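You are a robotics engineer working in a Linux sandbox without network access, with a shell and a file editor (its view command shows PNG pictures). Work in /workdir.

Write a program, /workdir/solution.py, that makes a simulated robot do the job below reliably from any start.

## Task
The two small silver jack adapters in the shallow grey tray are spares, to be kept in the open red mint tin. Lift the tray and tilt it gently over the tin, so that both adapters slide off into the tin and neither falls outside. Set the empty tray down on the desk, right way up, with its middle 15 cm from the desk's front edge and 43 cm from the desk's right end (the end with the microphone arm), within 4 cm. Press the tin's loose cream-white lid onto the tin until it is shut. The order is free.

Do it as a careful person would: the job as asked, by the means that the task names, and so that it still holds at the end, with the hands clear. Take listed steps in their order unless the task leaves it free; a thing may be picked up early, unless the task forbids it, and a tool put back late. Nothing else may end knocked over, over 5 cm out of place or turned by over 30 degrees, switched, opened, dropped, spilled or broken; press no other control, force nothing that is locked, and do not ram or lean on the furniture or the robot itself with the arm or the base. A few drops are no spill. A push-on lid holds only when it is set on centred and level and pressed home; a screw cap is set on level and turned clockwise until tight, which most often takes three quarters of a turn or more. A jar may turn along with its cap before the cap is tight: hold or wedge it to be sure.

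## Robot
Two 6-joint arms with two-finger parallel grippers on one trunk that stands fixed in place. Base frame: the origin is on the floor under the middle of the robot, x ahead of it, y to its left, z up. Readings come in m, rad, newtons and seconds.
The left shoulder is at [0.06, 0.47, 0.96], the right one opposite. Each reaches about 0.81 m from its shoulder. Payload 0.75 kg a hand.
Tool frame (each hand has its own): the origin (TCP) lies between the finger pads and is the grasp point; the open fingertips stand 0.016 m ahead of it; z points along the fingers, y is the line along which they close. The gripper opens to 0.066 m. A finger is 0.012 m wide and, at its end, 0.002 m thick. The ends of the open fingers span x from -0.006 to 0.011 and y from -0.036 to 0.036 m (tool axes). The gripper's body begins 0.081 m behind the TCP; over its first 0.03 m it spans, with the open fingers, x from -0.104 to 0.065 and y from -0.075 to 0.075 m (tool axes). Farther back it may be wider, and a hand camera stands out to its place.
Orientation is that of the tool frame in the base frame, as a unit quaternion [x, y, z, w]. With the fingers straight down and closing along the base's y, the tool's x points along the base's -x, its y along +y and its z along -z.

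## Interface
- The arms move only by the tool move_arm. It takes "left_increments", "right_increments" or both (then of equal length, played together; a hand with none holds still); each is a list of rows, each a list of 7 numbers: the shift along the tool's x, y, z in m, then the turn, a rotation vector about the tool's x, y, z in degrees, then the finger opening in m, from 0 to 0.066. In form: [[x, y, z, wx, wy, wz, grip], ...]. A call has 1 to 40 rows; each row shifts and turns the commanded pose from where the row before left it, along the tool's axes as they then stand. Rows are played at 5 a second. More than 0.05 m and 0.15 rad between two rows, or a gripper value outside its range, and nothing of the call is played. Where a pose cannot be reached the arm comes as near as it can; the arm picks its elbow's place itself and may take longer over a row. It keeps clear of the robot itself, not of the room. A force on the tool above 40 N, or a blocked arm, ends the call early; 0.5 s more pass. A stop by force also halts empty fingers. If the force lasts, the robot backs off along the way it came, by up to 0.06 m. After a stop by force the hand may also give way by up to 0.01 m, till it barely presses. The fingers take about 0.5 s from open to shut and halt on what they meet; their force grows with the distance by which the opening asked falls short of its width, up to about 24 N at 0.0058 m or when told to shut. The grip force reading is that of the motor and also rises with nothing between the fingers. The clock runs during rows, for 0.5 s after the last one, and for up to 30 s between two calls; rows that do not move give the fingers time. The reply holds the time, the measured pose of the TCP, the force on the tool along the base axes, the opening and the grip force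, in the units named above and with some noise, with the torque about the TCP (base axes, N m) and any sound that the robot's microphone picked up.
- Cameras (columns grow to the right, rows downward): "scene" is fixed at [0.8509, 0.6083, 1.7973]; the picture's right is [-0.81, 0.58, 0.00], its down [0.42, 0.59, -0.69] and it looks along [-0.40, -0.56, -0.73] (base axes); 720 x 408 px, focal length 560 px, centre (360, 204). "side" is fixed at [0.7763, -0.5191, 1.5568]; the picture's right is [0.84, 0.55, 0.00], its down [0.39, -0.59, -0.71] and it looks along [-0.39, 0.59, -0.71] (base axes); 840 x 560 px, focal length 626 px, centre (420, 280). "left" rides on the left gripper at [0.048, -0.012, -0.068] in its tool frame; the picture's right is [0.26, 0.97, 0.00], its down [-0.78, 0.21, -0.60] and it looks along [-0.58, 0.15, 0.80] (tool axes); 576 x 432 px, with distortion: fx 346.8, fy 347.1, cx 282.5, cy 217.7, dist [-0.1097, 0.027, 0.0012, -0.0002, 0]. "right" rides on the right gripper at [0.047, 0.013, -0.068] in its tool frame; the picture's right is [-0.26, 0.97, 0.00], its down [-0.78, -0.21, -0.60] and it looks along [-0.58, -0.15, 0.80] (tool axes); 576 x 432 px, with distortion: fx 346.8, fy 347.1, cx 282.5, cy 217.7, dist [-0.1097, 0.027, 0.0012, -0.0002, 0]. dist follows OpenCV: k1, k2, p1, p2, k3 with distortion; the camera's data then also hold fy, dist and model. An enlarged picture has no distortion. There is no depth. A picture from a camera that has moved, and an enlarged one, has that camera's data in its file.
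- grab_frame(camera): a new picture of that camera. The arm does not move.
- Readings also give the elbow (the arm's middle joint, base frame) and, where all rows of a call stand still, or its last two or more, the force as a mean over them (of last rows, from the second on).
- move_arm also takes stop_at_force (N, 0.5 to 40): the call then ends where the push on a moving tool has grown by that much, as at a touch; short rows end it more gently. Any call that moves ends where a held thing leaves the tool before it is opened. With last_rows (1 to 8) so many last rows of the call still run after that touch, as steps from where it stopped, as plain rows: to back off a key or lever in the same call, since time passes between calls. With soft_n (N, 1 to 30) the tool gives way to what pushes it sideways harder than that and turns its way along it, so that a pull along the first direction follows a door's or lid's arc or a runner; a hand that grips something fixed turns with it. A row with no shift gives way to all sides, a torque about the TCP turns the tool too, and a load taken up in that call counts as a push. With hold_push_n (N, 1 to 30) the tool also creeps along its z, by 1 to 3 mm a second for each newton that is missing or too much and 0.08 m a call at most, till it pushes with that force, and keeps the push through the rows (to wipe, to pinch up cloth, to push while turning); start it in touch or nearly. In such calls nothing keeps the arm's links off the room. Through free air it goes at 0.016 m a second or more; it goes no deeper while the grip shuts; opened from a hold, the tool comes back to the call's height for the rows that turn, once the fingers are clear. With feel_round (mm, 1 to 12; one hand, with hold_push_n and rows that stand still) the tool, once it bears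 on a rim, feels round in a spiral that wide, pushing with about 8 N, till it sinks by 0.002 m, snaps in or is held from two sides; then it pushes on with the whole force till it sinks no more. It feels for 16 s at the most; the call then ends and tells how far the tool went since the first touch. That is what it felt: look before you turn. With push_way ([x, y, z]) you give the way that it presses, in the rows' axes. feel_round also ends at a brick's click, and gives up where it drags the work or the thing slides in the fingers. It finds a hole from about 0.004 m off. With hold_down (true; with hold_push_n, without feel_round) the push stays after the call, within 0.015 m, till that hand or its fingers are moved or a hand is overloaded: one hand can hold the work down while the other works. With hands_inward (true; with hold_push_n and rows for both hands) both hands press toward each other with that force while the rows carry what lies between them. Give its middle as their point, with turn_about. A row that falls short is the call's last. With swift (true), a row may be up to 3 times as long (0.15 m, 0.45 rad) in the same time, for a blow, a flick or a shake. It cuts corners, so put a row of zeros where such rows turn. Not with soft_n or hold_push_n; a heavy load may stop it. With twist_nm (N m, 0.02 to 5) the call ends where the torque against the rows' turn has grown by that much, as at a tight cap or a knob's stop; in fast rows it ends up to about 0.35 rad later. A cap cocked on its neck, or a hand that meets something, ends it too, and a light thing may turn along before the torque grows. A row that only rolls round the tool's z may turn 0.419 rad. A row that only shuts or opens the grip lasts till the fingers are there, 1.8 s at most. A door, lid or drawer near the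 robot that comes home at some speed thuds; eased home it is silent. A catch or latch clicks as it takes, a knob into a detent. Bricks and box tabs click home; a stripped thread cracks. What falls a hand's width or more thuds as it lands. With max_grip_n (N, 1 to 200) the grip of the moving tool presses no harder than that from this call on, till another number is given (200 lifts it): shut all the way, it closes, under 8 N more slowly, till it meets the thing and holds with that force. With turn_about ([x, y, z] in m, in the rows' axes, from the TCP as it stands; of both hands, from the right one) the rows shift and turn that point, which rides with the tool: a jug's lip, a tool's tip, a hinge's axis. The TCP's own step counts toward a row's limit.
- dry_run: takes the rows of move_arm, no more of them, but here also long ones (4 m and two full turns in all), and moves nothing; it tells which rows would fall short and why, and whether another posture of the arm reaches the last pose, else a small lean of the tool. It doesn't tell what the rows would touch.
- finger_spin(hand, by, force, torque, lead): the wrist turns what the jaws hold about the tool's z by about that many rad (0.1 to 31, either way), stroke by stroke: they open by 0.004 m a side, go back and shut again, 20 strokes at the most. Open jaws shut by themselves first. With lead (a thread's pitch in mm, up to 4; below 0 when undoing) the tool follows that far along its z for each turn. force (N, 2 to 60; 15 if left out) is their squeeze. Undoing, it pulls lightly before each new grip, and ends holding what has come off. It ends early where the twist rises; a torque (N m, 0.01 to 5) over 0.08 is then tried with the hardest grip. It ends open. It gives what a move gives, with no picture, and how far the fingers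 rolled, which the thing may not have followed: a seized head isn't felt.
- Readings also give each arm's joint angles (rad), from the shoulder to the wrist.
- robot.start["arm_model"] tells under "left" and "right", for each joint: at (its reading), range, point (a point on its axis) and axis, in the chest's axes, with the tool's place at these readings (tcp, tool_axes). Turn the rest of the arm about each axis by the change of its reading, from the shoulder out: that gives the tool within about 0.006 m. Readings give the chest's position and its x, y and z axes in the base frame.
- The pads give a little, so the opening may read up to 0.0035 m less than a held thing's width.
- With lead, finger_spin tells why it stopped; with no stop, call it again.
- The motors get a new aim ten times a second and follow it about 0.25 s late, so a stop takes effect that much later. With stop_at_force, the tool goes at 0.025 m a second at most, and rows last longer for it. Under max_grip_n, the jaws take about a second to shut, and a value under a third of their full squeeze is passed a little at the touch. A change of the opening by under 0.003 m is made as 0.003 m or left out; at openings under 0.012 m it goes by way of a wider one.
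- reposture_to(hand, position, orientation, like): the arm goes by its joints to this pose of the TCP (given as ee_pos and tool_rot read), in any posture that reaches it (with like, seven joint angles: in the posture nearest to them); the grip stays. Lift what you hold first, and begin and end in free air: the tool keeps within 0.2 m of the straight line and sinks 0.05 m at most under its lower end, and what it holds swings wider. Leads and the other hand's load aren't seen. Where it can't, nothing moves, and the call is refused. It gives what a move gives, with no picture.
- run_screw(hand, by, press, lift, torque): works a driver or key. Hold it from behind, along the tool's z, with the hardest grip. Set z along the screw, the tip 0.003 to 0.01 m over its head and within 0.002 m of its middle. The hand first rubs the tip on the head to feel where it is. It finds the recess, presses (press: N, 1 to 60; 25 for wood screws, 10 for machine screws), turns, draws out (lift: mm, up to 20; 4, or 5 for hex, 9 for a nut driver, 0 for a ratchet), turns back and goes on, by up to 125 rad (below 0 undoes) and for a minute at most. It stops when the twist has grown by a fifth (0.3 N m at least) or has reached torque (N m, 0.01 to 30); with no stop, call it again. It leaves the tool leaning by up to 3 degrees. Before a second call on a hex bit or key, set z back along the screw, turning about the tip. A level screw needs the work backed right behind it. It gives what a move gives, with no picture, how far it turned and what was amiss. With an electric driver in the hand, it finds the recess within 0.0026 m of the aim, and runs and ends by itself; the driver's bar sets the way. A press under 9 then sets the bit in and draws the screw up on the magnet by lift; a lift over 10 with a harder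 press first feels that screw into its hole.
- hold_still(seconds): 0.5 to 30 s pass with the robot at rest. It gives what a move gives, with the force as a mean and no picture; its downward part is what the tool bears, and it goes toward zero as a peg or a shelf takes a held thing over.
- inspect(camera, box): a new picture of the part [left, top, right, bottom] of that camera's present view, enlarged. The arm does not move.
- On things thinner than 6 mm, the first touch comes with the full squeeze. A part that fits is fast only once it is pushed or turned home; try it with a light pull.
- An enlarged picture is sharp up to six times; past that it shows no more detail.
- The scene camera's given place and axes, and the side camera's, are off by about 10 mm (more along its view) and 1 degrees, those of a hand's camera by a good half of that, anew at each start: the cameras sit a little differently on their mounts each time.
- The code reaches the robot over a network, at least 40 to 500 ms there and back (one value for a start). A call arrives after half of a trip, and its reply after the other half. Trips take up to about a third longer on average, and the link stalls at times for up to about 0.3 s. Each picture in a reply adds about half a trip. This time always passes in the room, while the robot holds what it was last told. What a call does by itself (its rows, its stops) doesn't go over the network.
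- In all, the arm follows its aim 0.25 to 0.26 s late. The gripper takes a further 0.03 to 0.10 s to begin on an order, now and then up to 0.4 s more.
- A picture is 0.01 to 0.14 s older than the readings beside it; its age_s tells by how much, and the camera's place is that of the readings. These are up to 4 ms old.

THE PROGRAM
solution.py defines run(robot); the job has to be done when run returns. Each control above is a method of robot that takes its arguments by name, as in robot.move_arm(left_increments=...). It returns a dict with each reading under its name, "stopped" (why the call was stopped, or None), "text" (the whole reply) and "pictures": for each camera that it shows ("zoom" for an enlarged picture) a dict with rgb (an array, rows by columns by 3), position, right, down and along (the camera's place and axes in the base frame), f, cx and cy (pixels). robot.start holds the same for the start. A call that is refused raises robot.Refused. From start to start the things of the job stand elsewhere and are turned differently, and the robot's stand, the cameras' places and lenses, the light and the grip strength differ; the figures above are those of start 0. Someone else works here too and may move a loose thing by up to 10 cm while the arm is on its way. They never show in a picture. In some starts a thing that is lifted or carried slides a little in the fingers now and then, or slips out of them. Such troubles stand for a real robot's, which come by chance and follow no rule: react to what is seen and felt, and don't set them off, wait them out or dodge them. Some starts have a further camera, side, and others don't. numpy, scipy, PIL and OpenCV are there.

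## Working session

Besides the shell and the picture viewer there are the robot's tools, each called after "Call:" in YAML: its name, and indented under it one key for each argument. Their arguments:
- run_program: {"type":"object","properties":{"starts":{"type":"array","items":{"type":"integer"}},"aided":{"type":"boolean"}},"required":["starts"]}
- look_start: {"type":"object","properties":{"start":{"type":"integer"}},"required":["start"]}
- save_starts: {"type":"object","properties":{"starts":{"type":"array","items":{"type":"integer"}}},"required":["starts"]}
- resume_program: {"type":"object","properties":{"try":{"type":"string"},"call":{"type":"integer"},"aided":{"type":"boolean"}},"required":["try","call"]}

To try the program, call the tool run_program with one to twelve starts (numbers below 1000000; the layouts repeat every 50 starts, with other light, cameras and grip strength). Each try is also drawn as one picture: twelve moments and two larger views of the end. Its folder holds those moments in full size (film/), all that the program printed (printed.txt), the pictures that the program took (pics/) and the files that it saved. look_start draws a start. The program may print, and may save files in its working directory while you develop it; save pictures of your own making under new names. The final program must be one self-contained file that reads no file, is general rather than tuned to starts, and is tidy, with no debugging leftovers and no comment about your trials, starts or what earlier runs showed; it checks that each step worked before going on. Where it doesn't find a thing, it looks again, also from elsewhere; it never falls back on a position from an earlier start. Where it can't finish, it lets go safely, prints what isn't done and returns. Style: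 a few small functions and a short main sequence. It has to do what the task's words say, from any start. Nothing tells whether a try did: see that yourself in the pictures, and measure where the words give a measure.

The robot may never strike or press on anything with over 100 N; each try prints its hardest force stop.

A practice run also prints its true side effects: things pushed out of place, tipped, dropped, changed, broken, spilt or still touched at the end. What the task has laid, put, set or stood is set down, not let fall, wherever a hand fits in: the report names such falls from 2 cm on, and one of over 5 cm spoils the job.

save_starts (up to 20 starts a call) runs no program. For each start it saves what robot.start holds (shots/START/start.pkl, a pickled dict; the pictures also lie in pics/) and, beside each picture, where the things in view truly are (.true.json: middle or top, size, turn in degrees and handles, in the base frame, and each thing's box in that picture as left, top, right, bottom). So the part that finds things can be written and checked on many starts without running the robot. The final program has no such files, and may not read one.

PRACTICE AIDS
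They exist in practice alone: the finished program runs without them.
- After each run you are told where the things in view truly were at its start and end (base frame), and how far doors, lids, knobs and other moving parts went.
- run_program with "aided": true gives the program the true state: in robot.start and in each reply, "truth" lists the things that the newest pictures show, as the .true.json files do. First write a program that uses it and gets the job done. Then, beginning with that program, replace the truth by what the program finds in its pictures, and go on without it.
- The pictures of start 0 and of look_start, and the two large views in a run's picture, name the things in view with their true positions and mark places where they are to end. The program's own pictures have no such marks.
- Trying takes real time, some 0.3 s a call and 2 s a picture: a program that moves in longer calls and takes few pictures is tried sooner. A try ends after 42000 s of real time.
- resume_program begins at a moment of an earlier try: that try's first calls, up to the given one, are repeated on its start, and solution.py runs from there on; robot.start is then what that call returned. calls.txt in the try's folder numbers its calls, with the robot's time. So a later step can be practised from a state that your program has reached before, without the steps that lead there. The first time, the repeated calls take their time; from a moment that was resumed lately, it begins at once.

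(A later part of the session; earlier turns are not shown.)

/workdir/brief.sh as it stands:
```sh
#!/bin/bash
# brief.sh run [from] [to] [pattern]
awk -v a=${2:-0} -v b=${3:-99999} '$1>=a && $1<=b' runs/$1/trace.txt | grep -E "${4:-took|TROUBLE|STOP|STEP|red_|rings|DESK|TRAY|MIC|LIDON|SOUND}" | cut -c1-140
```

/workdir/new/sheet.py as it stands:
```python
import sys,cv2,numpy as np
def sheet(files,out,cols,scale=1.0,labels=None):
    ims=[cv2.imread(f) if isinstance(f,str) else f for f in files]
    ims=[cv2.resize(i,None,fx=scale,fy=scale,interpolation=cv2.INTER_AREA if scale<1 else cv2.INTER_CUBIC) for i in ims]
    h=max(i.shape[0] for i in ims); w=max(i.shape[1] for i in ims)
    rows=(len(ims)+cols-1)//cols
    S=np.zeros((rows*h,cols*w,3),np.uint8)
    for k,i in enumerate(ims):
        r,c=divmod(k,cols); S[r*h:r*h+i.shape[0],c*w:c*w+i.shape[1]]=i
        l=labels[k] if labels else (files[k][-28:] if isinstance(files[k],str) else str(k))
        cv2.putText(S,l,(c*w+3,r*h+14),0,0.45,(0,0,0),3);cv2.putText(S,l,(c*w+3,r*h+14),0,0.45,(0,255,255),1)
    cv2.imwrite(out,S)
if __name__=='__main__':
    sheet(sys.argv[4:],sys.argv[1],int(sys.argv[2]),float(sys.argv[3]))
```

Call:
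run_program:
  starts: [200,213,229,25,28,140,0,7]
  aided: true

```text
start 200: the program ran to its end; ended at 630 s after 495 calls; force stops 0; side effects: none; picture: runs/074_start200/film.png
truly, at the start (base frame, m): badge blank tray middle [0.5, -0.18, 0.807], turned -90.0 degrees; mint tin middle [0.623, 0.044, 0.835], turned 93.0 degrees; jack adapter middle [0.5, -0.196, 0.809], turned -90.0 degrees; jack adapter middle [0.509, -0.171, 0.809], turned -90.0 degrees; studio desk top [0.52, -0.01, 0.8], turned -90.0 degrees; microphone boom middle [0.522, -0.336, 1.223], turned to 45.0 degrees (shut -5.0, open 45.0); mint tin lid middle [0.5, 0.1, 0.806], turned -90.0 degrees; headphones middle [0.521, 0.344, 0.842], turned -70.0 degrees
truly, at the end (base frame, m): badge blank tray middle [0.484, -0.306, 0.807], turned -113.0 degrees; mint tin middle [0.621, 0.046, 0.835], turned 114.0 degrees; jack adapter middle [0.383, -0.091, 0.804], turned 53.0 degrees; jack adapter middle [0.612, 0.04, 0.808], turned 117.0 degrees; studio desk top [0.52, -0.01, 0.8], turned -90.0 degrees; headphones middle [0.521, 0.344, 0.842], turned -70.0 degrees; right arrow key middle [0.367, -0.091, 0.678], slid to -0.0 (shut 0.0, open 0.002); microphone arm middle [0.394, -0.629, 0.965], turned to -20.0 degrees (shut -20.0, open 80.0); down arrow key middle [0.367, -0.072, 0.678], slid to -0.0 (shut 0.0, open 0.002); microphone boom middle [0.522, -0.336, 1.223], turned to 45.0 degrees (shut -5.0, open 45.0); headphone lead middle [0.496, 0.523, 0.808]; up arrow key middle [0.387, -0.072, 0.678], slid to -0.0 (shut 0.0, open 0.002); left arrow key middle [0.367, -0.052, 0.678], slid to -0.0 (shut 0.0, open 0.002); computer mouse middle [0.44, -0.48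, 0.679], turned -98.0 degrees; right shift key middle [0.391, -0.006, 0.678], slid to -0.0 (shut 0.0, open 0.002); enter key middle [0.412, -0.013, 0.678], slid to -0.0 (shut 0.0, open 0.002)
truly, parts that move: microphone boom turns from -5 (shut) to 45 (open) degrees: 45 at the start, 45 to 45 on the way, 45 at the end; left alt key slides from 0 (shut) to 2 (open) mm: -0 at the start, -0 to -0 on the way, -0 at the end; function key slides from 0 (shut) to 2 (open) mm: -0 at the start, -0 to -0 on the way, -0 at the end; left control key slides from 0 (shut) to 2 (open) mm: -0 at the start, -0 to -0 on the way, -0 at the end; space bar slides from 0 (shut) to 2 (open) mm: -0 at the start, -0 to -0 on the way, -0 at the end; right alt key slides from 0 (shut) to 2 (open) mm: -0 at the start, -0 to -0 on the way, -0 at the end; slash key slides from 0 (shut) to 2 (open) mm: -0 at the start, -0 to -0 on the way, -0 at the end; right arrow key slides from 0 (shut) to 2 (open) mm: -0 at the start, -0 to -0 on the way, -0 at the end
Trouble: the right arm has stopped in row 7 (right hand): the held thing left the tool; the commanded pose is now the measured one.
Trouble: the right arm has stopped in row 8 (right hand): the held thing left the tool; the commanded pose is now the measured one.
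The job is done.

start 213: the program ran to its end; ended at 808 s after 597 calls; force stops 0; side effects: none; picture: runs/074_start213/film.png
truly, at the start (base frame, m): badge blank tray middle [0.5, -0.13, 0.807], turned -90.0 degrees; mint tin middle [0.54, 0.013, 0.835], turned 37.0 degrees; jack adapter middle [0.5, -0.146, 0.809], turned -90.0 degrees; jack adapter middle [0.509, -0.121, 0.809], turned -90.0 degrees; studio desk top [0.52, 0.04, 0.8], turned -90.0 degrees; microphone boom middle [0.522, -0.286, 1.223], turned to 45.0 degrees (shut -5.0, open 45.0); mint tin lid middle [0.5, 0.15, 0.806], turned -90.0 degrees
truly, at the end (base frame, m): badge blank tray middle [0.485, -0.261, 0.807], turned -113.0 degrees; mint tin middle [0.536, 0.014, 0.835], turned 39.0 degrees; jack adapter middle [0.527, 0.023, 0.808], turned -145.0 degrees; jack adapter middle [0.545, 0.01, 0.808], turned -151.0 degrees; studio desk top [0.52, 0.04, 0.8], turned -90.0 degrees; headphones middle [0.521, 0.395, 0.842], turned -70.0 degrees; microphone arm middle [0.395, -0.579, 0.965], turned to -20.0 degrees (shut -20.0, open 80.0); computer mouse middle [0.44, -0.43, 0.679], turned -98.0 degrees; microphone boom middle [0.522, -0.286, 1.223], turned to 45.0 degrees (shut -5.0, open 45.0); right arrow key middle [0.367, -0.041, 0.678], slid to -0.0 (shut 0.0, open 0.002); down arrow key middle [0.367, -0.022, 0.678], slid to -0.0 (shut 0.0, open 0.002); up arrow key middle [0.387, -0.022, 0.678], slid to -0.0 (shut 0.0, open 0.002); computer keyboard middle [0.409, 0.12, 0.667], turned -90.0 degrees; headphone lead middle [0.495, 0.573, 0.808]; mint tin lid middle [0.536, 0.014, 0.876], turned -142.0 degrees
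truly, parts that move: microphone boom turns from -5 (shut) to 45 (open) degrees: 45 at the start, 45 to 45 on the way, 45 at the end; microphone arm turns from -20 (shut) to 80 (open) degrees: -20 at the start, -20 to -20 on the way, -20 at the end; function key slides from 0 (shut) to 2 (open) mm: -0 at the start, -0 to -0 on the way, -0 at the end; space bar slides from 0 (shut) to 2 (open) mm: -0 at the start, -0 to -0 on the way, -0 at the end; left alt key slides from 0 (shut) to 2 (open) mm: -0 at the start, -0 to -0 on the way, -0 at the end; left control key slides from 0 (shut) to 2 (open) mm: -0 at the start, -0 to -0 on the way, -0 at the end; right alt key slides from 0 (shut) to 2 (open) mm: -0 at the start, -0 to -0 on the way, -0 at the end; full stop key slides from 0 (shut) to 2 (open) mm: -0 at the start, -0 to -0 on the way, -0 at the end
Trouble: the right arm has stopped in row 6 (right hand): the held thing left the tool; the commanded pose is now the measured one.
Trouble: the right arm has stopped in row 8 (right hand): the held thing left the tool; the commanded pose is now the measured one.
Trouble: the right hand has missed its grasp.
The job is done.

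start 229: the program ran to its end; ended at 479 s after 400 calls; force stops 0; side effects: none; picture: runs/074_start229/film.png
truly, at the start (base frame, m): badge blank tray middle [0.45, -0.18, 0.807], turned -90.0 degrees; mint tin middle [0.534, -0.026, 0.835], turned -110.0 degrees; jack adapter middle [0.45, -0.196, 0.809], turned -90.0 degrees; jack adapter middle [0.459, -0.171, 0.809], turned -90.0 degrees; studio desk top [0.47, -0.01, 0.8], turned -90.0 degrees; microphone boom middle [0.472, -0.336, 1.223], turned to 45.0 degrees (shut -5.0, open 45.0); mint tin lid middle [0.45, 0.1, 0.806], turned -90.0 degrees; headphones middle [0.471, 0.344, 0.842], turned -70.0 degrees; gate pedal footswitch middle [0.616, -0.192, 0.847], slid to -0.0 (shut 0.0, open 0.004)
truly, at the end (base frame, m): badge blank tray middle [0.45, -0.317, 0.807], turned -107.0 degrees; mint tin middle [0.538, -0.037, 0.835], turned -110.0 degrees; jack adapter middle [0.528, -0.04, 0.808], turned 68.0 degrees; jack adapter middle [0.539, -0.014, 0.827], turned -79.0 degrees; studio desk top [0.47, -0.01, 0.8], turned -90.0 degrees; headphones middle [0.471, 0.344, 0.842], turned -70.0 degrees; right arrow key middle [0.317, -0.091, 0.678], slid to -0.0 (shut 0.0, open 0.002); microphone boom middle [0.472, -0.336, 1.223], turned to 45.0 degrees (shut -5.0, open 45.0); down arrow key middle [0.317, -0.072, 0.678], slid to -0.0 (shut 0.0, open 0.002); headphone lead middle [0.446, 0.523, 0.808]; microphone arm middle [0.344, -0.629, 0.965], turned to -20.0 degrees (shut -20.0, open 80.0); up arrow key middle [0.337, -0.072, 0.678], slid to -0.0 (shut 0.0, open 0.002); left arrow key middle [0.317, -0.052, 0.678], slid to -0.0 (shut 0.0, open 0.002); mint tin lid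 middle [0.538, -0.037, 0.876], turned -110.0 degrees; right shift key middle [0.341, -0.006, 0.678], slid to -0.0 (shut 0.0, open 0.002); right control key middle [0.317, 0.004, 0.678], slid to -0.0 (shut 0.0, open 0.002)
truly, parts that move: microphone boom turns from -5 (shut) to 45 (open) degrees: 45 at the start, 45 to 45 on the way, 45 at the end; gate pedal footswitch slides from 0 (shut) to 4 (open) mm: -0 at the start, -0 to -0 on the way, -0 at the end; right arrow key slides from 0 (shut) to 2 (open) mm: -0 at the start, -0 to -0 on the way, -0 at the end; down arrow key slides from 0 (shut) to 2 (open) mm: -0 at the start, -0 to -0 on the way, -0 at the end; left arrow key slides from 0 (shut) to 2 (open) mm: -0 at the start, -0 to -0 on the way, -0 at the end; up arrow key slides from 0 (shut) to 2 (open) mm: -0 at the start, -0 to -0 on the way, -0 at the end; right alt key slides from 0 (shut) to 2 (open) mm: -0 at the start, -0 to -0 on the way, -0 at the end; right control key slides from 0 (shut) to 2 (open) mm: -0 at the start, -0 to -0 on the way, -0 at the end
The job is done.

start 25: the program ran to its end; ended at 699 s after 490 calls; force stops 0; side effects: none; picture: runs/074_start25/film.png
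truly, at the start (base frame, m): badge blank tray middle [0.5, -0.18, 0.807], turned -90.0 degrees; mint tin middle [0.598, 0.013, 0.835], turned 69.0 degrees; jack adapter middle [0.5, -0.196, 0.809], turned -90.0 degrees; jack adapter middle [0.509, -0.171, 0.809], turned -90.0 degrees; studio desk top [0.52, -0.01, 0.8], turned -90.0 degrees; microphone boom middle [0.522, -0.336, 1.223], turned to 45.0 degrees (shut -5.0, open 45.0); mint tin lid middle [0.5, 0.1, 0.806], turned -90.0 degrees; headphones middle [0.521, 0.345, 0.842], turned -70.0 degrees
truly, at the end (base frame, m): badge blank tray middle [0.472, -0.304, 0.807], turned -120.0 degrees; mint tin middle [0.611, 0.006, 0.835], turned 62.0 degrees; jack adapter middle [0.626, 0.004, 0.808], turned 60.0 degrees; jack adapter middle [0.605, 0.005, 0.808], turned 48.0 degrees; studio desk top [0.52, -0.01, 0.8], turned -90.0 degrees; headphones middle [0.521, 0.345, 0.842], turned -70.0 degrees; right arrow key middle [0.367, -0.091, 0.678], slid to -0.0 (shut 0.0, open 0.002); down arrow key middle [0.367, -0.072, 0.678], slid to -0.0 (shut 0.0, open 0.002); headphone lead middle [0.495, 0.523, 0.808]; up arrow key middle [0.387, -0.072, 0.678], slid to -0.0 (shut 0.0, open 0.002); microphone arm middle [0.395, -0.629, 0.965], turned to -20.0 degrees (shut -20.0, open 80.0); left arrow key middle [0.367, -0.052, 0.678], slid to -0.0 (shut 0.0, open 0.002); microphone boom middle [0.522, -0.336, 1.223], turned to 45.0 degrees (shut -5.0, open 45.0); computer mouse middle [0.44, -0.48, 0.679], turned -98.0 degrees; right control key middle [0.367, 0.004, 0.678], slid to -0.0 (shut 0.0, open 0.002); right shift key middle [0.391, -0.006, 0.678], slid to -0.0 (shut 0.0, open 0.002)
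truly, parts that move: microphone boom turns from -5 (shut) to 45 (open) degrees: 45 at the start, 45 to 45 on the way, 45 at the end; left alt key slides from 0 (shut) to 2 (open) mm: -0 at the start, -0 to -0 on the way, -0 at the end; left control key slides from 0 (shut) to 2 (open) mm: -0 at the start, -0 to -0 on the way, -0 at the end; function key slides from 0 (shut) to 2 (open) mm: -0 at the start, -0 to -0 on the way, -0 at the end; space bar slides from 0 (shut) to 2 (open) mm: -0 at the start, -0 to -0 on the way, -0 at the end; comma key slides from 0 (shut) to 2 (open) mm: -0 at the start, -0 to -0 on the way, -0 at the end; full stop key slides from 0 (shut) to 2 (open) mm: -0 at the start, -0 to -0 on the way, -0 at the end; right alt key slides from 0 (shut) to 2 (open) mm: -0 at the start, -0 to -0 on the way, -0 at the end
Trouble: the tin is not seen where it should be.
The job is done.

start 28: the program ran to its end; ended at 407 s after 333 calls; force stops 0; side effects: none; picture: runs/074_start28/film.png
truly, at the start (base frame, m): badge blank tray middle [0.5, -0.13, 0.807], turned -90.0 degrees; mint tin middle [0.595, 0.12, 0.835], turned -8.0 degrees; jack adapter middle [0.5, -0.146, 0.809], turned -90.0 degrees; jack adapter middle [0.509, -0.121, 0.809], turned -90.0 degrees; studio desk top [0.52, 0.04, 0.8], turned -90.0 degrees; microphone boom middle [0.522, -0.286, 1.223], turned to 45.0 degrees (shut -5.0, open 45.0); mint tin lid middle [0.5, 0.15, 0.806], turned -90.0 degrees; headphones middle [0.521, 0.395, 0.842], turned -70.0 degrees
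truly, at the end (base frame, m): badge blank tray middle [0.481, -0.254, 0.807], turned -114.0 degrees; mint tin middle [0.588, 0.112, 0.835], turned -9.0 degrees; jack adapter middle [0.583, 0.119, 0.808], turned 166.0 degrees; jack adapter middle [0.587, 0.098, 0.808], turned 171.0 degrees; studio desk top [0.52, 0.04, 0.8], turned -90.0 degrees; headphones middle [0.521, 0.395, 0.842], turned -70.0 degrees; microphone arm middle [0.395, -0.579, 0.965], turned to -20.0 degrees (shut -20.0, open 80.0); microphone boom middle [0.522, -0.286, 1.223], turned to 45.0 degrees (shut -5.0, open 45.0); computer mouse middle [0.44, -0.43, 0.679], turned -98.0 degrees; right arrow key middle [0.367, -0.041, 0.678], slid to -0.0 (shut 0.0, open 0.002); mint tin lid middle [0.588, 0.112, 0.876], turned -9.0 degrees; down arrow key middle [0.367, -0.022, 0.678], slid to -0.0 (shut 0.0, open 0.002); up arrow key middle [0.387, -0.022, 0.678], slid to -0.0 (shut 0.0, open 0.002); computer keyboard middle [0.409, 0.12, 0.667], turned -90.0 degrees; left arrow key middle [0.367, -0.002, 0.678], slid to -0.0 (shut 0.0, open 0.002); headphone lead middle [0.495, 0.573, 0.808]
truly, parts that move: microphone boom turns from -5 (shut) to 45 (open) degrees: 45 at the start, 45 to 45 on the way, 45 at the end; microphone arm turns from -20 (shut) to 80 (open) degrees: -20 at the start, -20 to -20 on the way, -20 at the end; function key slides from 0 (shut) to 2 (open) mm: -0 at the start, -0 to -0 on the way, -0 at the end; space bar slides from 0 (shut) to 2 (open) mm: -0 at the start, -0 to -0 on the way, -0 at the end; left alt key slides from 0 (shut) to 2 (open) mm: -0 at the start, -0 to -0 on the way, -0 at the end; left control key slides from 0 (shut) to 2 (open) mm: -0 at the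 start, -0 to -0 on the way, -0 at the end; full stop key slides from 0 (shut) to 2 (open) mm: -0 at the start, -0 to -0 on the way, -0 at the end; right alt key slides from 0 (shut) to 2 (open) mm: -0 at the start, -0 to -0 on the way, -0 at the end
The job is done.

start 140: the program ran to its end; ended at 566 s after 383 calls; force stops 0; side effects: none; picture: runs/074_start140/film.png
truly, at the start (base frame, m): badge blank tray middle [0.5, -0.18, 0.807], turned -90.0 degrees; mint tin middle [0.408, -0.095, 0.835], turned 86.0 degrees; jack adapter middle [0.5, -0.196, 0.809], turned -90.0 degrees; jack adapter middle [0.509, -0.171, 0.809], turned -90.0 degrees; studio desk top [0.52, -0.01, 0.8], turned -90.0 degrees; microphone boom middle [0.522, -0.336, 1.223], turned to 45.0 degrees (shut -5.0, open 45.0); mint tin lid middle [0.5, 0.1, 0.806], turned -90.0 degrees; headphones middle [0.521, 0.345, 0.842], turned -70.0 degrees
truly, at the end (base frame, m): badge blank tray middle [0.484, -0.309, 0.807], turned -116.0 degrees; mint tin middle [0.419, -0.157, 0.835], turned 86.0 degrees; jack adapter middle [0.406, -0.153, 0.808], turned 81.0 degrees; jack adapter middle [0.422, -0.164, 0.808], turned 55.0 degrees; studio desk top [0.52, -0.01, 0.8], turned -90.0 degrees; mint tin lid middle [0.419, -0.157, 0.876], turned -95.0 degrees; headphones middle [0.521, 0.345, 0.842], turned -70.0 degrees; right arrow key middle [0.367, -0.091, 0.678], slid to -0.0 (shut 0.0, open 0.002); down arrow key middle [0.367, -0.072, 0.678], slid to -0.0 (shut 0.0, open 0.002); up arrow key middle [0.387, -0.072, 0.678], slid to -0.0 (shut 0.0, open 0.002); left arrow key middle [0.367, -0.052, 0.678], slid to -0.0 (shut 0.0, open 0.002); microphone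 arm middle [0.395, -0.629, 0.965], turned to -20.0 degrees (shut -20.0, open 80.0); headphone lead middle [0.495, 0.523, 0.808]; microphone boom middle [0.522, -0.336, 1.223], turned to 45.0 degrees (shut -5.0, open 45.0); space bar middle [0.367, 0.11, 0.678], slid to -0.0 (shut 0.0, open 0.002); computer mouse middle [0.44, -0.48, 0.679], turned -98.0 degrees
truly, parts that move: microphone boom turns from -5 (shut) to 45 (open) degrees: 45 at the start, 45 to 45 on the way, 45 at the end; left alt key slides from 0 (shut) to 2 (open) mm: -0 at the start, -0 to -0 on the way, -0 at the end; function key slides from 0 (shut) to 2 (open) mm: -0 at the start, -0 to -0 on the way, -0 at the end; left control key slides from 0 (shut) to 2 (open) mm: -0 at the start, -0 to -0 on the way, -0 at the end; space bar slides from 0 (shut) to 2 (open) mm: -0 at the start, -0 to -0 on the way, -0 at the end; n key slides from 0 (shut) to 2 (open) mm: -0 at the start, -0 to -0 on the way, -0 at the end; m key slides from 0 (shut) to 2 (open) mm: -0 at the start, -0 to -0 on the way, -0 at the end; comma key slides from 0 (shut) to 2 (open) mm: -0 at the start, -0 to -0 on the way, -0 at the end
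Trouble: the tin is not seen where it should be.
The job is done.

start 0: the program ran to its end; ended at 550 s after 390 calls; force stops 0; side effects: none; picture: runs/074_start0/film.png
truly, at the start (base frame, m): badge blank tray middle [0.5, -0.18, 0.807], turned -90.0 degrees; mint tin middle [0.623, 0.044, 0.835], turned 93.0 degrees; jack adapter middle [0.5, -0.196, 0.809], turned -90.0 degrees; jack adapter middle [0.509, -0.171, 0.809], turned -90.0 degrees; studio desk top [0.52, -0.01, 0.8], turned -90.0 degrees; microphone boom middle [0.522, -0.336, 1.223], turned to 45.0 degrees (shut -5.0, open 45.0); mint tin lid middle [0.5, 0.1, 0.806], turned -90.0 degrees; headphones middle [0.521, 0.344, 0.842], turned -70.0 degrees
truly, at the end (base frame, m): badge blank tray middle [0.49, -0.3, 0.807], turned -110.0 degrees; mint tin middle [0.53, 0.017, 0.835], turned 93.0 degrees; jack adapter middle [0.522, 0.027, 0.819], turned -120.0 degrees; jack adapter middle [0.517, 0.004, 0.825], turned 80.0 degrees; studio desk top [0.52, -0.01, 0.8], turned -90.0 degrees; headphones middle [0.521, 0.344, 0.842], turned -70.0 degrees; right arrow key middle [0.367, -0.091, 0.678], slid to -0.0 (shut 0.0, open 0.002); microphone arm middle [0.394, -0.629, 0.965], turned to -20.0 degrees (shut -20.0, open 80.0); down arrow key middle [0.367, -0.072, 0.678], slid to -0.0 (shut 0.0, open 0.002); microphone boom middle [0.522, -0.336, 1.223], turned to 45.0 degrees (shut -5.0, open 45.0); up arrow key middle [0.387, -0.072, 0.678], slid to -0.0 (shut 0.0, open 0.002); left arrow key middle [0.367, -0.052, 0.678], slid to -0.0 (shut 0.0, open 0.002); headphone lead middle [0.496, 0.523, 0.808]; computer mouse middle [0.44, -0.48, 0.679], turned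 -98.0 degrees; mint tin lid middle [0.53, 0.017, 0.876], turned -88.0 degrees; right shift key middle [0.391, -0.006, 0.678], slid to -0.0 (shut 0.0, open 0.002)
truly, parts that move: microphone boom turns from -5 (shut) to 45 (open) degrees: 45 at the start, 45 to 45 on the way, 45 at the end; right arrow key slides from 0 (shut) to 2 (open) mm: -0 at the start, -0 to -0 on the way, -0 at the end; left alt key slides from 0 (shut) to 2 (open) mm: -0 at the start, -0 to -0 on the way, -0 at the end; function key slides from 0 (shut) to 2 (open) mm: -0 at the start, -0 to -0 on the way, -0 at the end; left control key slides from 0 (shut) to 2 (open) mm: -0 at the start, -0 to -0 on the way, -0 at the end; space bar slides from 0 (shut) to 2 (open) mm: -0 at the start, -0 to -0 on the way, -0 at the end; full stop key slides from 0 (shut) to 2 (open) mm: -0 at the start, -0 to -0 on the way, -0 at the end; right alt key slides from 0 (shut) to 2 (open) mm: -0 at the start, -0 to -0 on the way, -0 at the end
Trouble: the tin is not seen where it should be.
The job is done.

start 7: the program ran to its end; ended at 465 s after 359 calls; force stops 0; side effects: none; picture: runs/074_start7/film.png
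truly, at the start (base frame, m): badge blank tray middle [0.4, -0.13, 0.807], turned -90.0 degrees; mint tin middle [0.519, 0.095, 0.835], turned 56.0 degrees; jack adapter middle [0.4, -0.146, 0.809], turned -90.0 degrees; jack adapter middle [0.409, -0.121, 0.809], turned -90.0 degrees; studio desk top [0.42, 0.04, 0.8], turned -90.0 degrees; microphone boom middle [0.422, -0.286, 1.223], turned to 45.0 degrees (shut -5.0, open 45.0); mint tin lid middle [0.4, 0.15, 0.806], turned -90.0 degrees; gate pedal footswitch middle [0.566, -0.142, 0.847], slid to -0.0 (shut 0.0, open 0.004); headphones middle [0.421, 0.395, 0.842], turned -70.0 degrees; chorus pedal footswitch middle [0.596, -0.067, 0.847], slid to -0.0 (shut 0.0, open 0.004); preamp power switch middle [0.632, -0.239, 0.911], turned to 38.0 degrees (shut 0.0, open 38.0); gate pedal middle [0.6, -0.145, 0.82], turned -95.0 degrees
truly, at the end (base frame, m): badge blank tray middle [0.384, -0.251, 0.807], turned -116.0 degrees; mint tin middle [0.519, 0.096, 0.835], turned 54.0 degrees; jack adapter middle [0.522, 0.098, 0.808], turned 47.0 degrees; jack adapter middle [0.506, 0.098, 0.808], turned 51.0 degrees; studio desk top [0.42, 0.04, 0.8], turned -90.0 degrees; headphones middle [0.421, 0.395, 0.842], turned -70.0 degrees; microphone arm middle [0.295, -0.579, 0.965], turned to -20.0 degrees (shut -20.0, open 80.0); microphone boom middle [0.422, -0.286, 1.223], turned to 45.0 degrees (shut -5.0, open 45.0); left control key middle [0.267, 0.286, 0.678], slid to -0.0 (shut 0.0, open 0.002); left alt key middle [0.267, 0.257, 0.678], slid to -0.0 (shut 0.0, open 0.002); function key middle [0.267, 0.232, 0.678], slid to -0.0 (shut 0.0, open 0.002); space bar middle [0.267, 0.16, 0.678], slid to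 -0.0 (shut 0.0, open 0.002); mint tin lid middle [0.519, 0.096, 0.876], turned -124.0 degrees; right arrow key middle [0.267, -0.041, 0.678], slid to -0.0 (shut 0.0, open 0.002); headphone lead middle [0.395, 0.573, 0.808]; down arrow key middle [0.267, -0.022, 0.678], slid to -0.0 (shut 0.0, open 0.002)
truly, parts that move: microphone boom turns from -5 (shut) to 45 (open) degrees: 45 at the start, 45 to 45 on the way, 45 at the end; gate pedal footswitch slides from 0 (shut) to 4 (open) mm: -0 at the start, -0 to -0 on the way, -0 at the end; chorus pedal footswitch slides from 0 (shut) to 4 (open) mm: -0 at the start, -0 to -0 on the way, -0 at the end; preamp power switch turns from 0 (shut) to 38 (open) degrees: 38 at the start, 38 to 38 on the way, 38 at the end; microphone arm turns from -20 (shut) to 80 (open) degrees: -20 at the start, -20 to -20 on the way, -20 at the end; monitor controller mono switch turns from 0 (shut) to 38 (open) degrees: -0 at the start, -0 to -0 on the way, -0 at the end; function key slides from 0 (shut) to 2 (open) mm: -0 at the start, -0 to -0 on the way, -0 at the end; space bar slides from 0 (shut) to 2 (open) mm: -0 at the start, -0 to -0 on the way, -0 at the end
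The job is done.
```

```bash
cd /workdir; ./brief.sh 074_start200 0 9999 'took|TROUBLE|STOP|STEP|red_|rings|POUR|marks|SOUND|bar'; echo; ./brief.sh 074_start213 0 9999 'took|TROUBLE|STOP|STEP|red_|rings|marks|SOUND|bar'
```

```text
22 #10 marks 5,-18
39 ==== STEP survey True [('tin', '623,44,800', 93), ('lid', '500,100,800', -90)]
44 #18 marks 8,-12
60 took tray right lean 20 to 490,-301,800/0,0,65
65 STOP right elbow 85 stopped in row 7 (right hand): the held thing left the tool; the commanded pose 
65 move TROUBLE the right arm has stopped in row 7 (right hand): the held thing left the tool; the commanded pose is now the measured one
73 #22 marks 9,-9
92 took tray right lean 20 to 490,-301,800/0,0,65
111 #26 marks 17,-2
129 took tin left lean 50 to 430,-0,800/0,0,-95
162 took tin right lean 20 to 430,-0,800/0,0,-95
200 took tray right lean 25 to 477,-13,947/-65,0,86
206 STOP right elbow 108 stopped in row 8 (right hand): the held thing left the tool; the commanded pose 
206 move TROUBLE the right arm has stopped in row 8 (right hand): the held thing left the tool; the commanded pose is now the measured one
212 #39 bar none
214 #40 bar none
216 #41 bar none
218 #42 bar none
220 #43 bar none
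222 #44 bar none
224 #45 bar none
226 #46 bar none
228 #47 bar none
230 #48 bar none
234 #50 marks 0,35
236 #51 bar none
238 #52 bar none
240 #53 bar none
242 #54 bar none
244 #55 bar none
246 #56 bar none
248 #57 bar none
250 #58 bar none
252 #59 bar none
254 #60 bar none
258 #62 marks -0,34
282 took tray right lean 25 to 476,-13,947/-65,0,86
298 POUR 65 67 tin 431,-7 lip 6,-8 gap 40 ad ['-17,-14,122', '34,-16,119']
304 POUR 65 64 tin 431,-7 lip -8,-10 gap 31 ad ['-31,-17,111', '20,-18,111']
310 POUR 70 72 tin 431,-7 lip -3,-8 gap 27 ad ['-25,-16,107', '26,-15,107']
316 POUR 78 81 tin 431,-7 lip -5,-10 gap 18 ad ['-27,-16,97', '24,-17,96']
322 POUR 86 85 tin 431,-7 lip -8,-8 gap 11 ad ['-30,-14,89', '21,-16,88']
328 POUR 93 97 tin 431,-7 lip -2,-9 gap 11 ad ['-25,-10,89', '26,-13,87']
334 POUR 100 101 tin 431,-7 lip -7,-7 gap 9 ad ['-29,-9,86', '22,-10,86']
340 POUR 107 109 tin 431,-7 lip -14,-9 gap 11 ad ['-36,-10,90', '15,-10,89']
346 POUR 114 115 tin 430,-6 lip -25,-8 gap 13 ad ['-88,41,4', '-4,9,8']
352 POUR 120 122 tin 430,-6 lip -25,-8 gap 13 ad ['-88,41,4', '-4,9,8']
374 #89 marks None
380 #91 rings False
384 #93 rings False
389 #95 rings True
390 ==== STEP fill_tin True [('tin', '430,-6,800', 86), ('lid', '500,100,800', -90)]
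394 #97 marks None
394 ==== STEP place_tray True [('tin', '430,-6,800', 86), ('lid', '500,100,800', -90)]
413 took lid left lean 30 to 432,-9,895/0,0,86
453 SOUND heard: snap
458 ==== STEP shut_tin True [('tin', '429,-3,800', 86), ('lid', '429,-3,870', -95)]
472 took lid left lean 50 to 627,42,870/0,0,-67
494 ==== STEP return_tin True [('tin', '621,46,800', 114), ('lid', '621,46,870', -67)]

17 #6 marks 8,-12
33 ==== STEP survey True [('tin', '540,13,800', 37), ('lid', '500,150,800', -90)]
38 #14 marks 7,-11
53 took tray right lean 20 to 490,-251,800/0,0,65
72 #18 marks 6,-17
82 took tin right lean 40 to 430,-0,800/0,0,85
120 took tray right lean 25 to 481,-5,947/-65,0,86
127 STOP right elbow 120 stopped in row 6 (right hand): the held thing left the tool; the commanded pose 
127 move TROUBLE the right arm has stopped in row 6 (right hand): the held thing left the tool; the commanded pose is now the measured one
133 #27 bar none
135 #28 bar none
137 #29 bar 310,-380,800/0,0,87
139 #30 bar none
141 #31 bar none
143 #32 bar none
145 #33 bar none
147 #34 bar none
149 #35 bar none
151 #36 bar none
155 #38 marks -16,13
157 #39 bar none
159 #40 bar none
161 #41 bar none
163 #42 bar none
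165 #43 bar none
167 #44 bar none
169 #45 bar none
171 #46 bar none
173 #47 bar none
175 #48 bar none
179 #50 marks -16,14
202 took tray right lean 25 to 480,-4,947/-65,0,87
209 STOP right elbow 123 stopped in row 8 (right hand): the held thing left the tool; the commanded pose 
209 move TROUBLE the right arm has stopped in row 8 (right hand): the held thing left the tool; the commanded pose is now the measured one
215 #56 bar 410,-268,800/0,0,79
217 #57 bar 417,-264,800/0,0,72
221 #59 marks 14,30
223 #60 bar 417,-264,800/0,0,72
225 #61 bar none
232 grip TROUBLE the right hand has missed its grasp
232 take TROUBLE the right hand has missed its grasp
238 #62 bar none
240 #63 bar none
242 #64 bar none
244 #65 bar none
246 #66 bar none
248 #67 bar none
250 #68 bar none
252 #69 bar none
254 #70 bar none
256 #71 bar none
260 #73 marks 14,32
275 took tray right lean 20 to 490,-251,800/0,0,65
293 #77 marks 19,35
295 #78 bar 394,-261,800/0,0,58
297 #79 bar 402,-257,800/0,0,63
301 #81 marks 19,35
303 #82 bar 402,-257,800/0,0,67
305 #83 bar none
316 took adapter right lean 10 to 498,-236,800/0,0,67
331 #84 bar none
333 #85 bar none
335 #86 bar none
337 #87 bar none
339 #88 bar none
341 #89 bar none
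343 #90 bar none
345 #91 bar none
347 #92 bar none
349 #93 bar none
353 #95 marks 23,27
376 took tray right lean 25 to 480,-4,947/-65,0,86
432 SOUND heard: thud
484 #124 marks None
489 #126 rings True
490 ==== STEP fill_tin True [('tin', '430,-4,800', 86), ('lid', '500,150,800', -90)]
494 #128 marks None
494 ==== STEP place_tray True [('tin', '430,-4,800', 86), ('lid', '500,150,800', -90)]
517 took lid left lean 20 to 436,-2,895/0,0,-94
554 SOUND heard: snap
558 ==== STEP shut_tin True [('tin', '429,-1,800', 87), ('lid', '429,-1,870', -94)]
575 took lid right lean 40 to 543,16,870/0,0,36
596 ==== STEP return_tin True [('tin', '536,14,800', 39), ('lid', '536,14,870', -142)]
```

View /workdir/runs/074_start200/film.png

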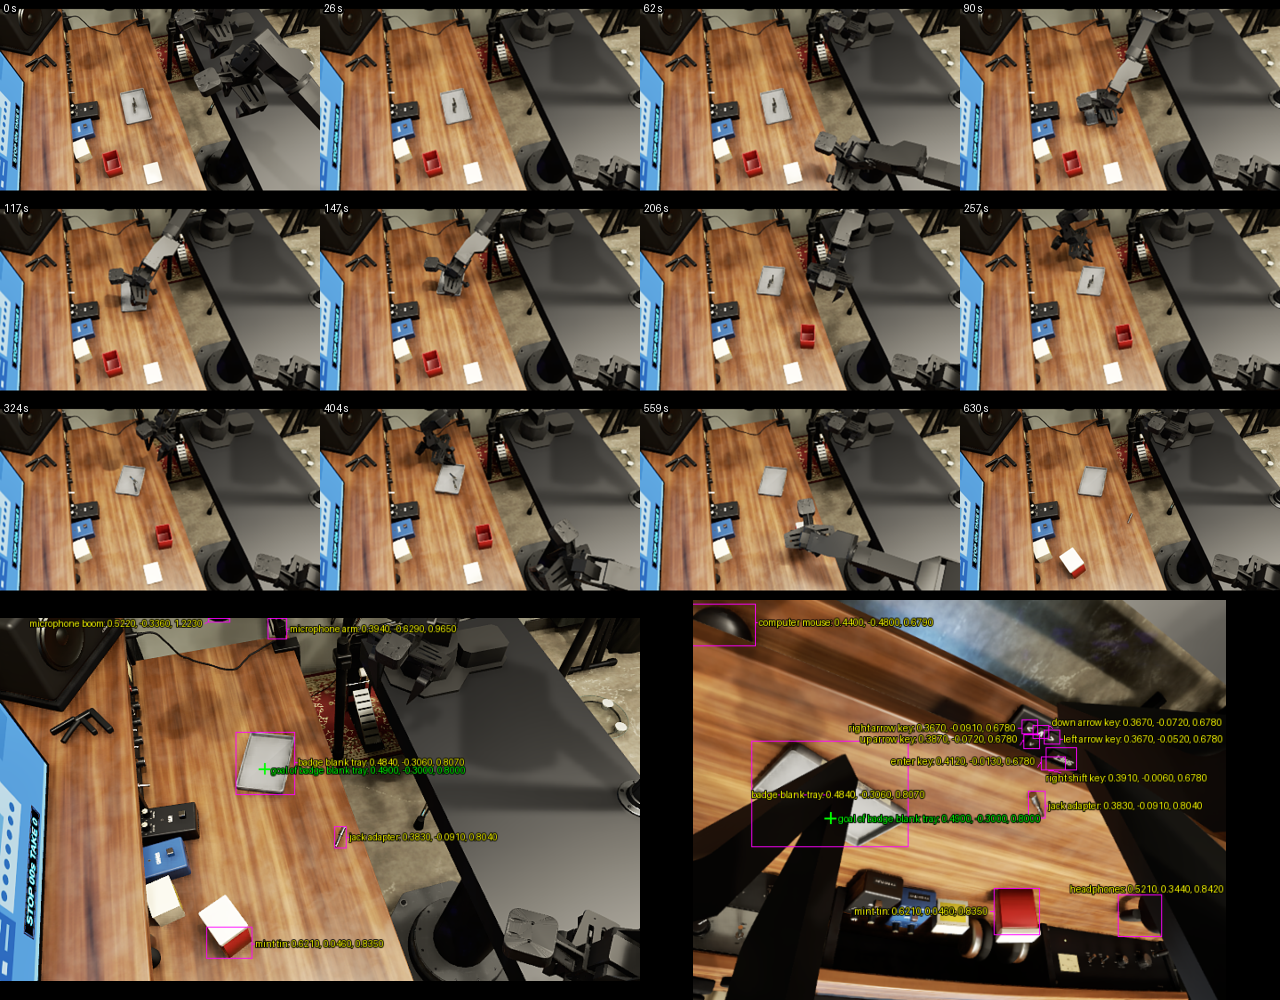

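```bash
cd /workdir; cat pick.py; python3 pick.py 074_start200 26,50,62,91,93,95 3 0.7; cat t143.py
```

```text
from show import *
L=logs(sys.argv[1])[0][1];ims=[];lab=[]
for i in map(int,sys.argv[2].split(',')):
    e=L[i];im=bgr(e)
    if 'T' in e: overlay(im,pic(e),SH[e['shape']],e['T'])
    ims.append(im);lab.append(f"{i} {e['tag']} {e.get('seen',0):.2f}")
sheet(ims,'v/a.png',int(sys.argv[3]),float(sys.argv[4]),lab)
import glob,re
for d in sorted(glob.glob('runs/0[4-9]*_start*')):
    try: L=open(d+'/trace.txt').read().splitlines()
    except: continue
    last=None
    for l in L:
        if ' took ' in l: last=l
        if 'STOP' in l and 'left the tool' in l and last:
            n=int(l.split()[0])-int(last.split()[0])
            print(d[5:], last.split(' ',1)[1][:60], '| +%d'%n, re.search(r'row \d+',l).group())
```

View /workdir/v/a.png

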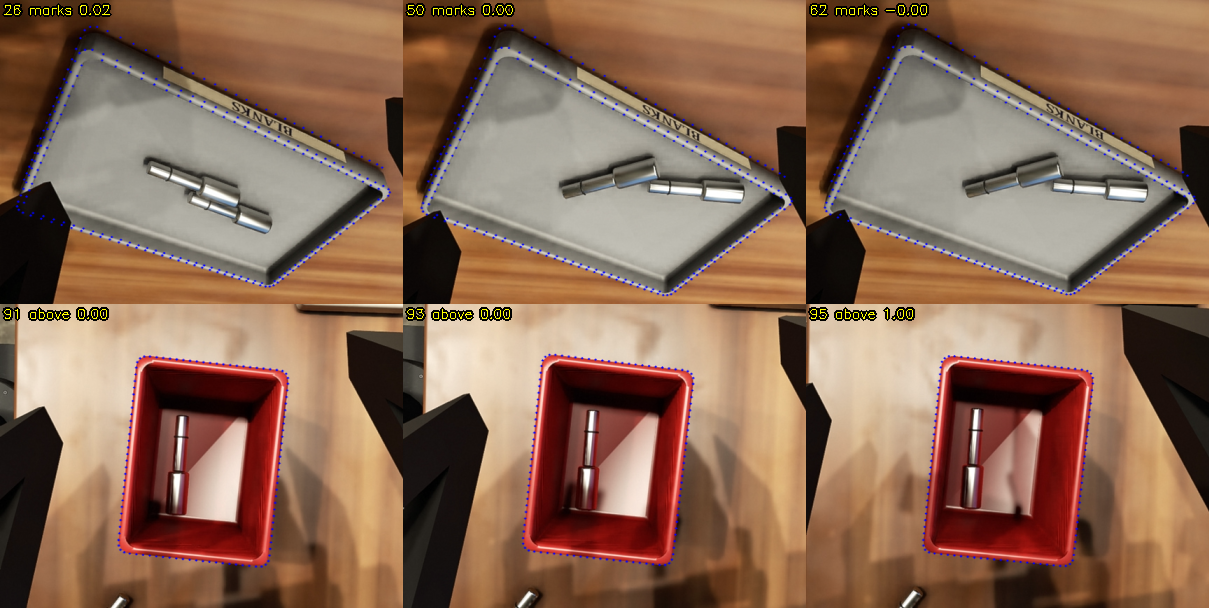

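```bash
cd /workdir; python3 t143.py; ls -d runs/0[4-9]*_start*/trace.txt | wc -l; for d in runs/06[5-9]_*; do n=$(grep -c "left the tool" $d/printed.txt); [ $n -gt 0 ] && echo $d $n; done
```

```text
043_start8 took tray right lean 25 to 479,-5,947/-65,0,84 | +35 row 7
044_start19 took lid left lean 30 to  | +3 row 1
045_start21 took tray right lean 25 to 483,3,947/-65,0,87 | +6 row 8
045_start24 took tray right lean 20 to 444,-248,800/0,0,65 | +3 row 1
047_start18 took tray right lean 20 to 494,-243,800/0,0,65 | +4 row 5
047_start20 took tray right lean 20 to 392,-209,800/0,0,65 | +4 row 5
047_start8 took tray right lean 20 to 389,-240,800/0,0,65 | +5 row 1
048_start59 took tray right lean 20 to 494,-292,800/0,0,65 | +4 row 9
049_start66 took tray right lean 25 to 475,11,947/-65,-0,87 | +6 row 8
050_start71 took tin left lean 50 to 430,-0,800/0,0,-95 | +4 row 7
050_start76 took tray right lean 20 to 444,-266,800/0,0,65 | +4 row 8
050_start76 took tray right lean 25 to 480,0,947/-65,0,88 | +4 row 4
057_start104 took tray right lean 25 to 478,-44,947/-65,0,84 | +8 row 5
057_start104 took tray right lean 20 to 393,-305,800/0,0,65 | +3 row 5
057_start87 took tray right lean 20 to 442,-207,800/0,0,65 | +3 row 5
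057_start89 took lid right lean 30 to 325,25,870/0,0,83 | +3 row 7
060_start100 took tray right lean 20 to 490,-301,800/0,0,65 | +4 row 7
060_start100 took tray right lean 25 to 461,-19,947/-65,0,74 | +76 row 10
060_start104 took lid left lean 30 to 436,-40,895/0,0,84 | +2 row 5
060_start105 took tray right lean 20 to 491,-304,800/0,0,65 | +4 row 9
060_start109 took tray right lean 25 to 480,5,947/-65,0,86 | +8 row 1
061_start100 took tray right lean 25 to 476,-10,947/-65,0,86 | +5 row 1
061_start100 took tray right lean 25 to 476,-10,947/-65,0,86 | +8 row 5
061_start112 took tray right lean 25 to 477,5,947/-65,-0,87 | +7 row 1
062_start130 took lid left lean 30 to 477,19,870/0,0,-8 | +3 row 18
062_start133 took tray right lean 25 to 477,1,947/-65,0,87 | +74 row 9
063_start136 took tray right lean 25 to 480,-1,947/-65,0,85 | +8 row 1
063_start138 took tray right lean 25 to 467,-12,947/-65,0,85 | +7 row 8
063_start150 took tray right lean 20 to 488,-300,800/0,0,65 | +4 row 7
063_start153 took tray right lean 20 to 443,-248,800/0,0,65 | +4 row 6
063_start154 took tray right lean 25 to 480,-44,947/-65,0,85 | +4 row 4
064_start151 took tray right lean 25 to 477,-4,947/-65,0,92 | +5 row 1
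064_start156 took tray right lean 25 to 482,-24,947/-65,0,86 | +9 row 4
064_start156 took adapter right lean 10 to 495,-285,800/0,0,83 | +3 row 7
064_start156 took adapter right lean 10 to 495,-285,800/0,0,83 | +1 row 4
064_start156 took tray right lean 20 to 440,-303,800/0,0,65 | +5 row 1
064_start159 took tray right lean 25 to 484,11,947/-65,0,87 | +4 row 4
064_start164 took tray right lean 20 to 443,-252,800/0,0,65 | +4 row 8
067_start94 took tray right lean 20 to 390,-245,800/0,0,65 | +4 row 9
074_start200 took tray right lean 20 to 490,-301,800/0,0,65 | +5 row 7
074_start200 took tray right lean 25 to 477,-13,947/-65,0,86 | +6 row 8
074_start213 took tray right lean 25 to 481,-5,947/-65,0,86 | +7 row 6
074_start213 took tray right lean 25 to 480,-4,947/-65,0,87 | +7 row 8
157
runs/065_start41 3
runs/065_start44 2
runs/065_start46 1
runs/067_start94 1
runs/068_start175 1
runs/068_start178 2
runs/068_start186 1
runs/068_start290 1
runs/069_start200 1
runs/069_start203 1
runs/069_start213 2
runs/069_start215 3
```

```bash
cd /workdir; cat show.py; cat poursim.py | head -60; for d in runs/0[5-7]*_start*; do [ -f $d/trace.txt ] && echo $(basename $d) $(grep -E "rings" $d/trace.txt | awk '{print substr($4,1,1)}' | tr -d '\n'); done | awk '{print $2}' | sort | uniq -c
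```

```text
from libdev import *
from sheet import sheet
import glob,sys
def load(f):
    L=pickle.load(open(f,'rb'))
    for e in L:
        if e['pic']['rgb'] is None: e['pic']['rgb']=cv2.imdecode(e['pic']['jpg'],1)
    return L
def logs(pat): return [(d.split('/')[-1],load(d+'/log.pkl')) for d in sorted(glob.glob('runs/'+pat)) if glob.glob(d+'/log.pkl')]
def pic(e): p=Picture(e['pic']);p.pose=e['pose'];return p
def bgr(e): return np.ascontiguousarray(e['pic']['rgb'][:,:,::-1])
def overlay(im,p,shape,T,col=(255,0,0)):
    X,N=trace(p,tray_edges(p,T) if shape is TRAY else silhouette(p,shape.hulls[0],T),T,shape.length/30)
    for u in p.project(apply(T,X)): cv2.circle(im,tuple(np.round(u*8).astype(int).tolist()),8,col,-1,cv2.LINE_AA,3)
    return im
SH={s.name:s for s in(TIN,LID,TRAY,ADAPTER)};SH['tilted']=TILTED_TRAY
if __name__=='__main__':
    ims,lab=[],[]
    for n,L in logs(sys.argv[1]):
        for i,e in enumerate(L):
            if any(t in e['tag'] for t in sys.argv[2].split(',')):
                im=bgr(e)
                if 'T' in e: overlay(im,pic(e),SH[e['shape']],e['T'])
                ims.append(im);lab.append(f"{n[4:]} {i} {e['tag']} {e.get('seen',0):.2f}")
    k=int(sys.argv[5]) if len(sys.argv)>5 else 0
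    sheet(ims[k:k+24],'v/a.png',int(sys.argv[3]),float(sys.argv[4]),lab[k:k+24]);print(len(ims))
import mujoco, numpy as np, sys
from scipy.spatial.transform import Rotation as Rot
# tray frame: origin at outer pouring corner, floor underside; +x along long wall, +y along short wall, +z up
def xml(rng,tinyaw):
    mu=rng.uniform(0.25,0.9); kind=rng.choice(['cylinder','cylinder','capsule','box'],p=[.35,.35,.1,.2])
    def ad(x,y,flip):
        if kind=='box': g='<geom type="box" size="0.0095 0.00475 0.00475" pos="-0.0135 0 0" density="6000"/><geom type="cylinder" size="0.0032" fromto="-0.004 0 0 0.023 0 0" density="7000"/>'
        elif kind=='capsule': g='<geom type="cylinder" size="0.00475" fromto="-0.023 0 0 -0.004 0 0" density="7000"/><geom type="capsule" size="0.0032" fromto="-0.004 0 0 0.02 0 0" density="7000"/>'
        else: g='<geom type="cylinder" size="0.00475" fromto="-0.023 0 0 -0.004 0 0" density="7000"/><geom type="cylinder" size="0.0032" fromto="-0.004 0 0 0.023 0 0" density="7000"/>'
        return f'<body><freejoint/>{g}</body>'
    w=0.0025
    return f'''<mujoco><option timestep="0.001" cone="elliptic" impratio="5" integrator="implicitfast"/>
<default><geom friction="{mu} 0.002 {rng.uniform(0.00002,0.0004)}" condim="{rng.choice([4,6])}" solref="{rng.uniform(0.003,0.008)} 1"/></default>
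<worldbody><geom type="plane" size="1 1 .1" contype="2" conaffinity="1"/>
<body euler="0 0 {tinyaw}"><geom type="box" size=".0325 .025 .001" pos="0 0 .001" contype="2" conaffinity="1"/>
<geom type="box" size=".001 .025 .035" pos=".0315 0 .035" contype="2" conaffinity="1"/><geom type="box" size=".001 .025 .035" pos="-.0315 0 .035" contype="2" conaffinity="1"/>
<geom type="box" size=".0325 .001 .035" pos="0 .024 .035" contype="2" conaffinity="1"/><geom type="box" size=".0325 .001 .035" pos="0 -.024 .035" contype="2" conaffinity="1"/></body>
<body gravcomp="1"><freejoint/><inertial pos="0 0 0" mass="100" diaginertia="10 10 10"/>
<geom type="box" size=".075 .05 .0015" pos=".075 .05 .0015" contype="4" conaffinity="1"/>
<geom type="box" size=".075 {w/2} .007" pos=".075 {w/2} .007" contype="4" conaffinity="1"/><geom type="box" size=".075 {w/2} .007" pos=".075 {.1-w/2} .007" contype="4" conaffinity="1"/>
<geom type="box" size="{w/2} .05 .007" pos="{w/2} .05 .007" contype="4" conaffinity="1"/><geom type="box" size="{w/2} .05 .007" pos="{.15-w/2} .05 .007" contype="4" conaffinity="1"/></body>
{ad(0,0,0)}{ad(0,0,0)}</worldbody></mujoco>''',(round(mu,2),str(kind))
def orient(theta,psi):
    # downhill direction in tray plane: -(sin psi, cos psi); in the world it points along +x
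    d=-np.array([np.sin(psi),np.cos(psi)])
    return Rot.from_euler('y',theta)*Rot.from_euler('z',-np.arctan2(d[1],d[0]))
LIP=np.array([0,0,0.014])
def trial(seed,psi=45,psi0=None,tinyaw=90,off=(0,0),depth=0.01,tmax=135,rate=20,err=0.003,flip=False,trace=False):
    rng=np.random.default_rng(seed)
    x,info=xml(rng,tinyaw+rng.normal()*2);m=mujoco.MjModel.from_xml_string(x);d=mujoco.MjData(m)
    e=rng.normal(size=3)*err; psi+=rng.normal()*3
    if psi0 is None: psi0=psi
    def P(t):
        th=np.clip((t-0.2)*rate,0,tmax)
        ps=np.interp(th,[0,25,60],[psi0,psi0,psi])
        R=orient(np.radians(th),np.radians(ps))
        z=0.07+np.interp(th,[0,50,80,200],[0.025,0.015,-depth,-depth])
        return np.array([off[0],off[1],z])+e-R.apply(LIP),R
    p,R=P(0)
    side=rng.choice([-1,1])
    for k,(a,b) in enumerate([(0.091,0.05),(0.066,0.05+side*0.009)]):
        if flip: a=0.15-a
        d.qpos[7+7*k:10+7*k]=p+R.apply([a+rng.normal()*0.001,b,0.008]);d.qpos[10+7*k:14+7*k]=(R*Rot.from_euler('z',np.pi*flip+rng.normal()*0.02)).as_quat(scalar_first=True)
    T=0.2+tmax/rate+0.8;dt=0.02;left=[None,None]
    for t in np.arange(0,T,dt):
        p,R=P(t);p2,R2=P(t+dt)
        d.qpos[:3]=p;d.qpos[3:7]=R.as_quat(scalar_first=True);d.qvel[:3]=(p2-p)/dt;d.qvel[3:6]=(R.inv()*R2).as_rotvec()/dt
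        mujoco.mj_step(m,d,20)
        for k in range(2):
            c=d.xipos[3+k]
            if left[k] is None and c[2]<0.07-depth-0.012: left[k]=(round((t-0.2)*rate),np.round(c[:2]*1000))
    res=''
    for k in range(2):
        c=Rot.from_euler('z',-tinyaw,degrees=True).apply(d.xipos[3+k])
        res+='I' if abs(c[0])<0.031 and abs(c[1])<0.024 and c[2]<0.045 else ('S' if c[2]>0.045 else 'O')
    return res,info,left
if __name__=='__main__':
    import time;t=time.time()
    for s in range(10): print(trial(s,off=(0.0,0.0)))
    print(time.time()-t)
      3 
      3 4
      7 5
      7 6
      2 7
      4 8
      3 FFT
     69 T
```

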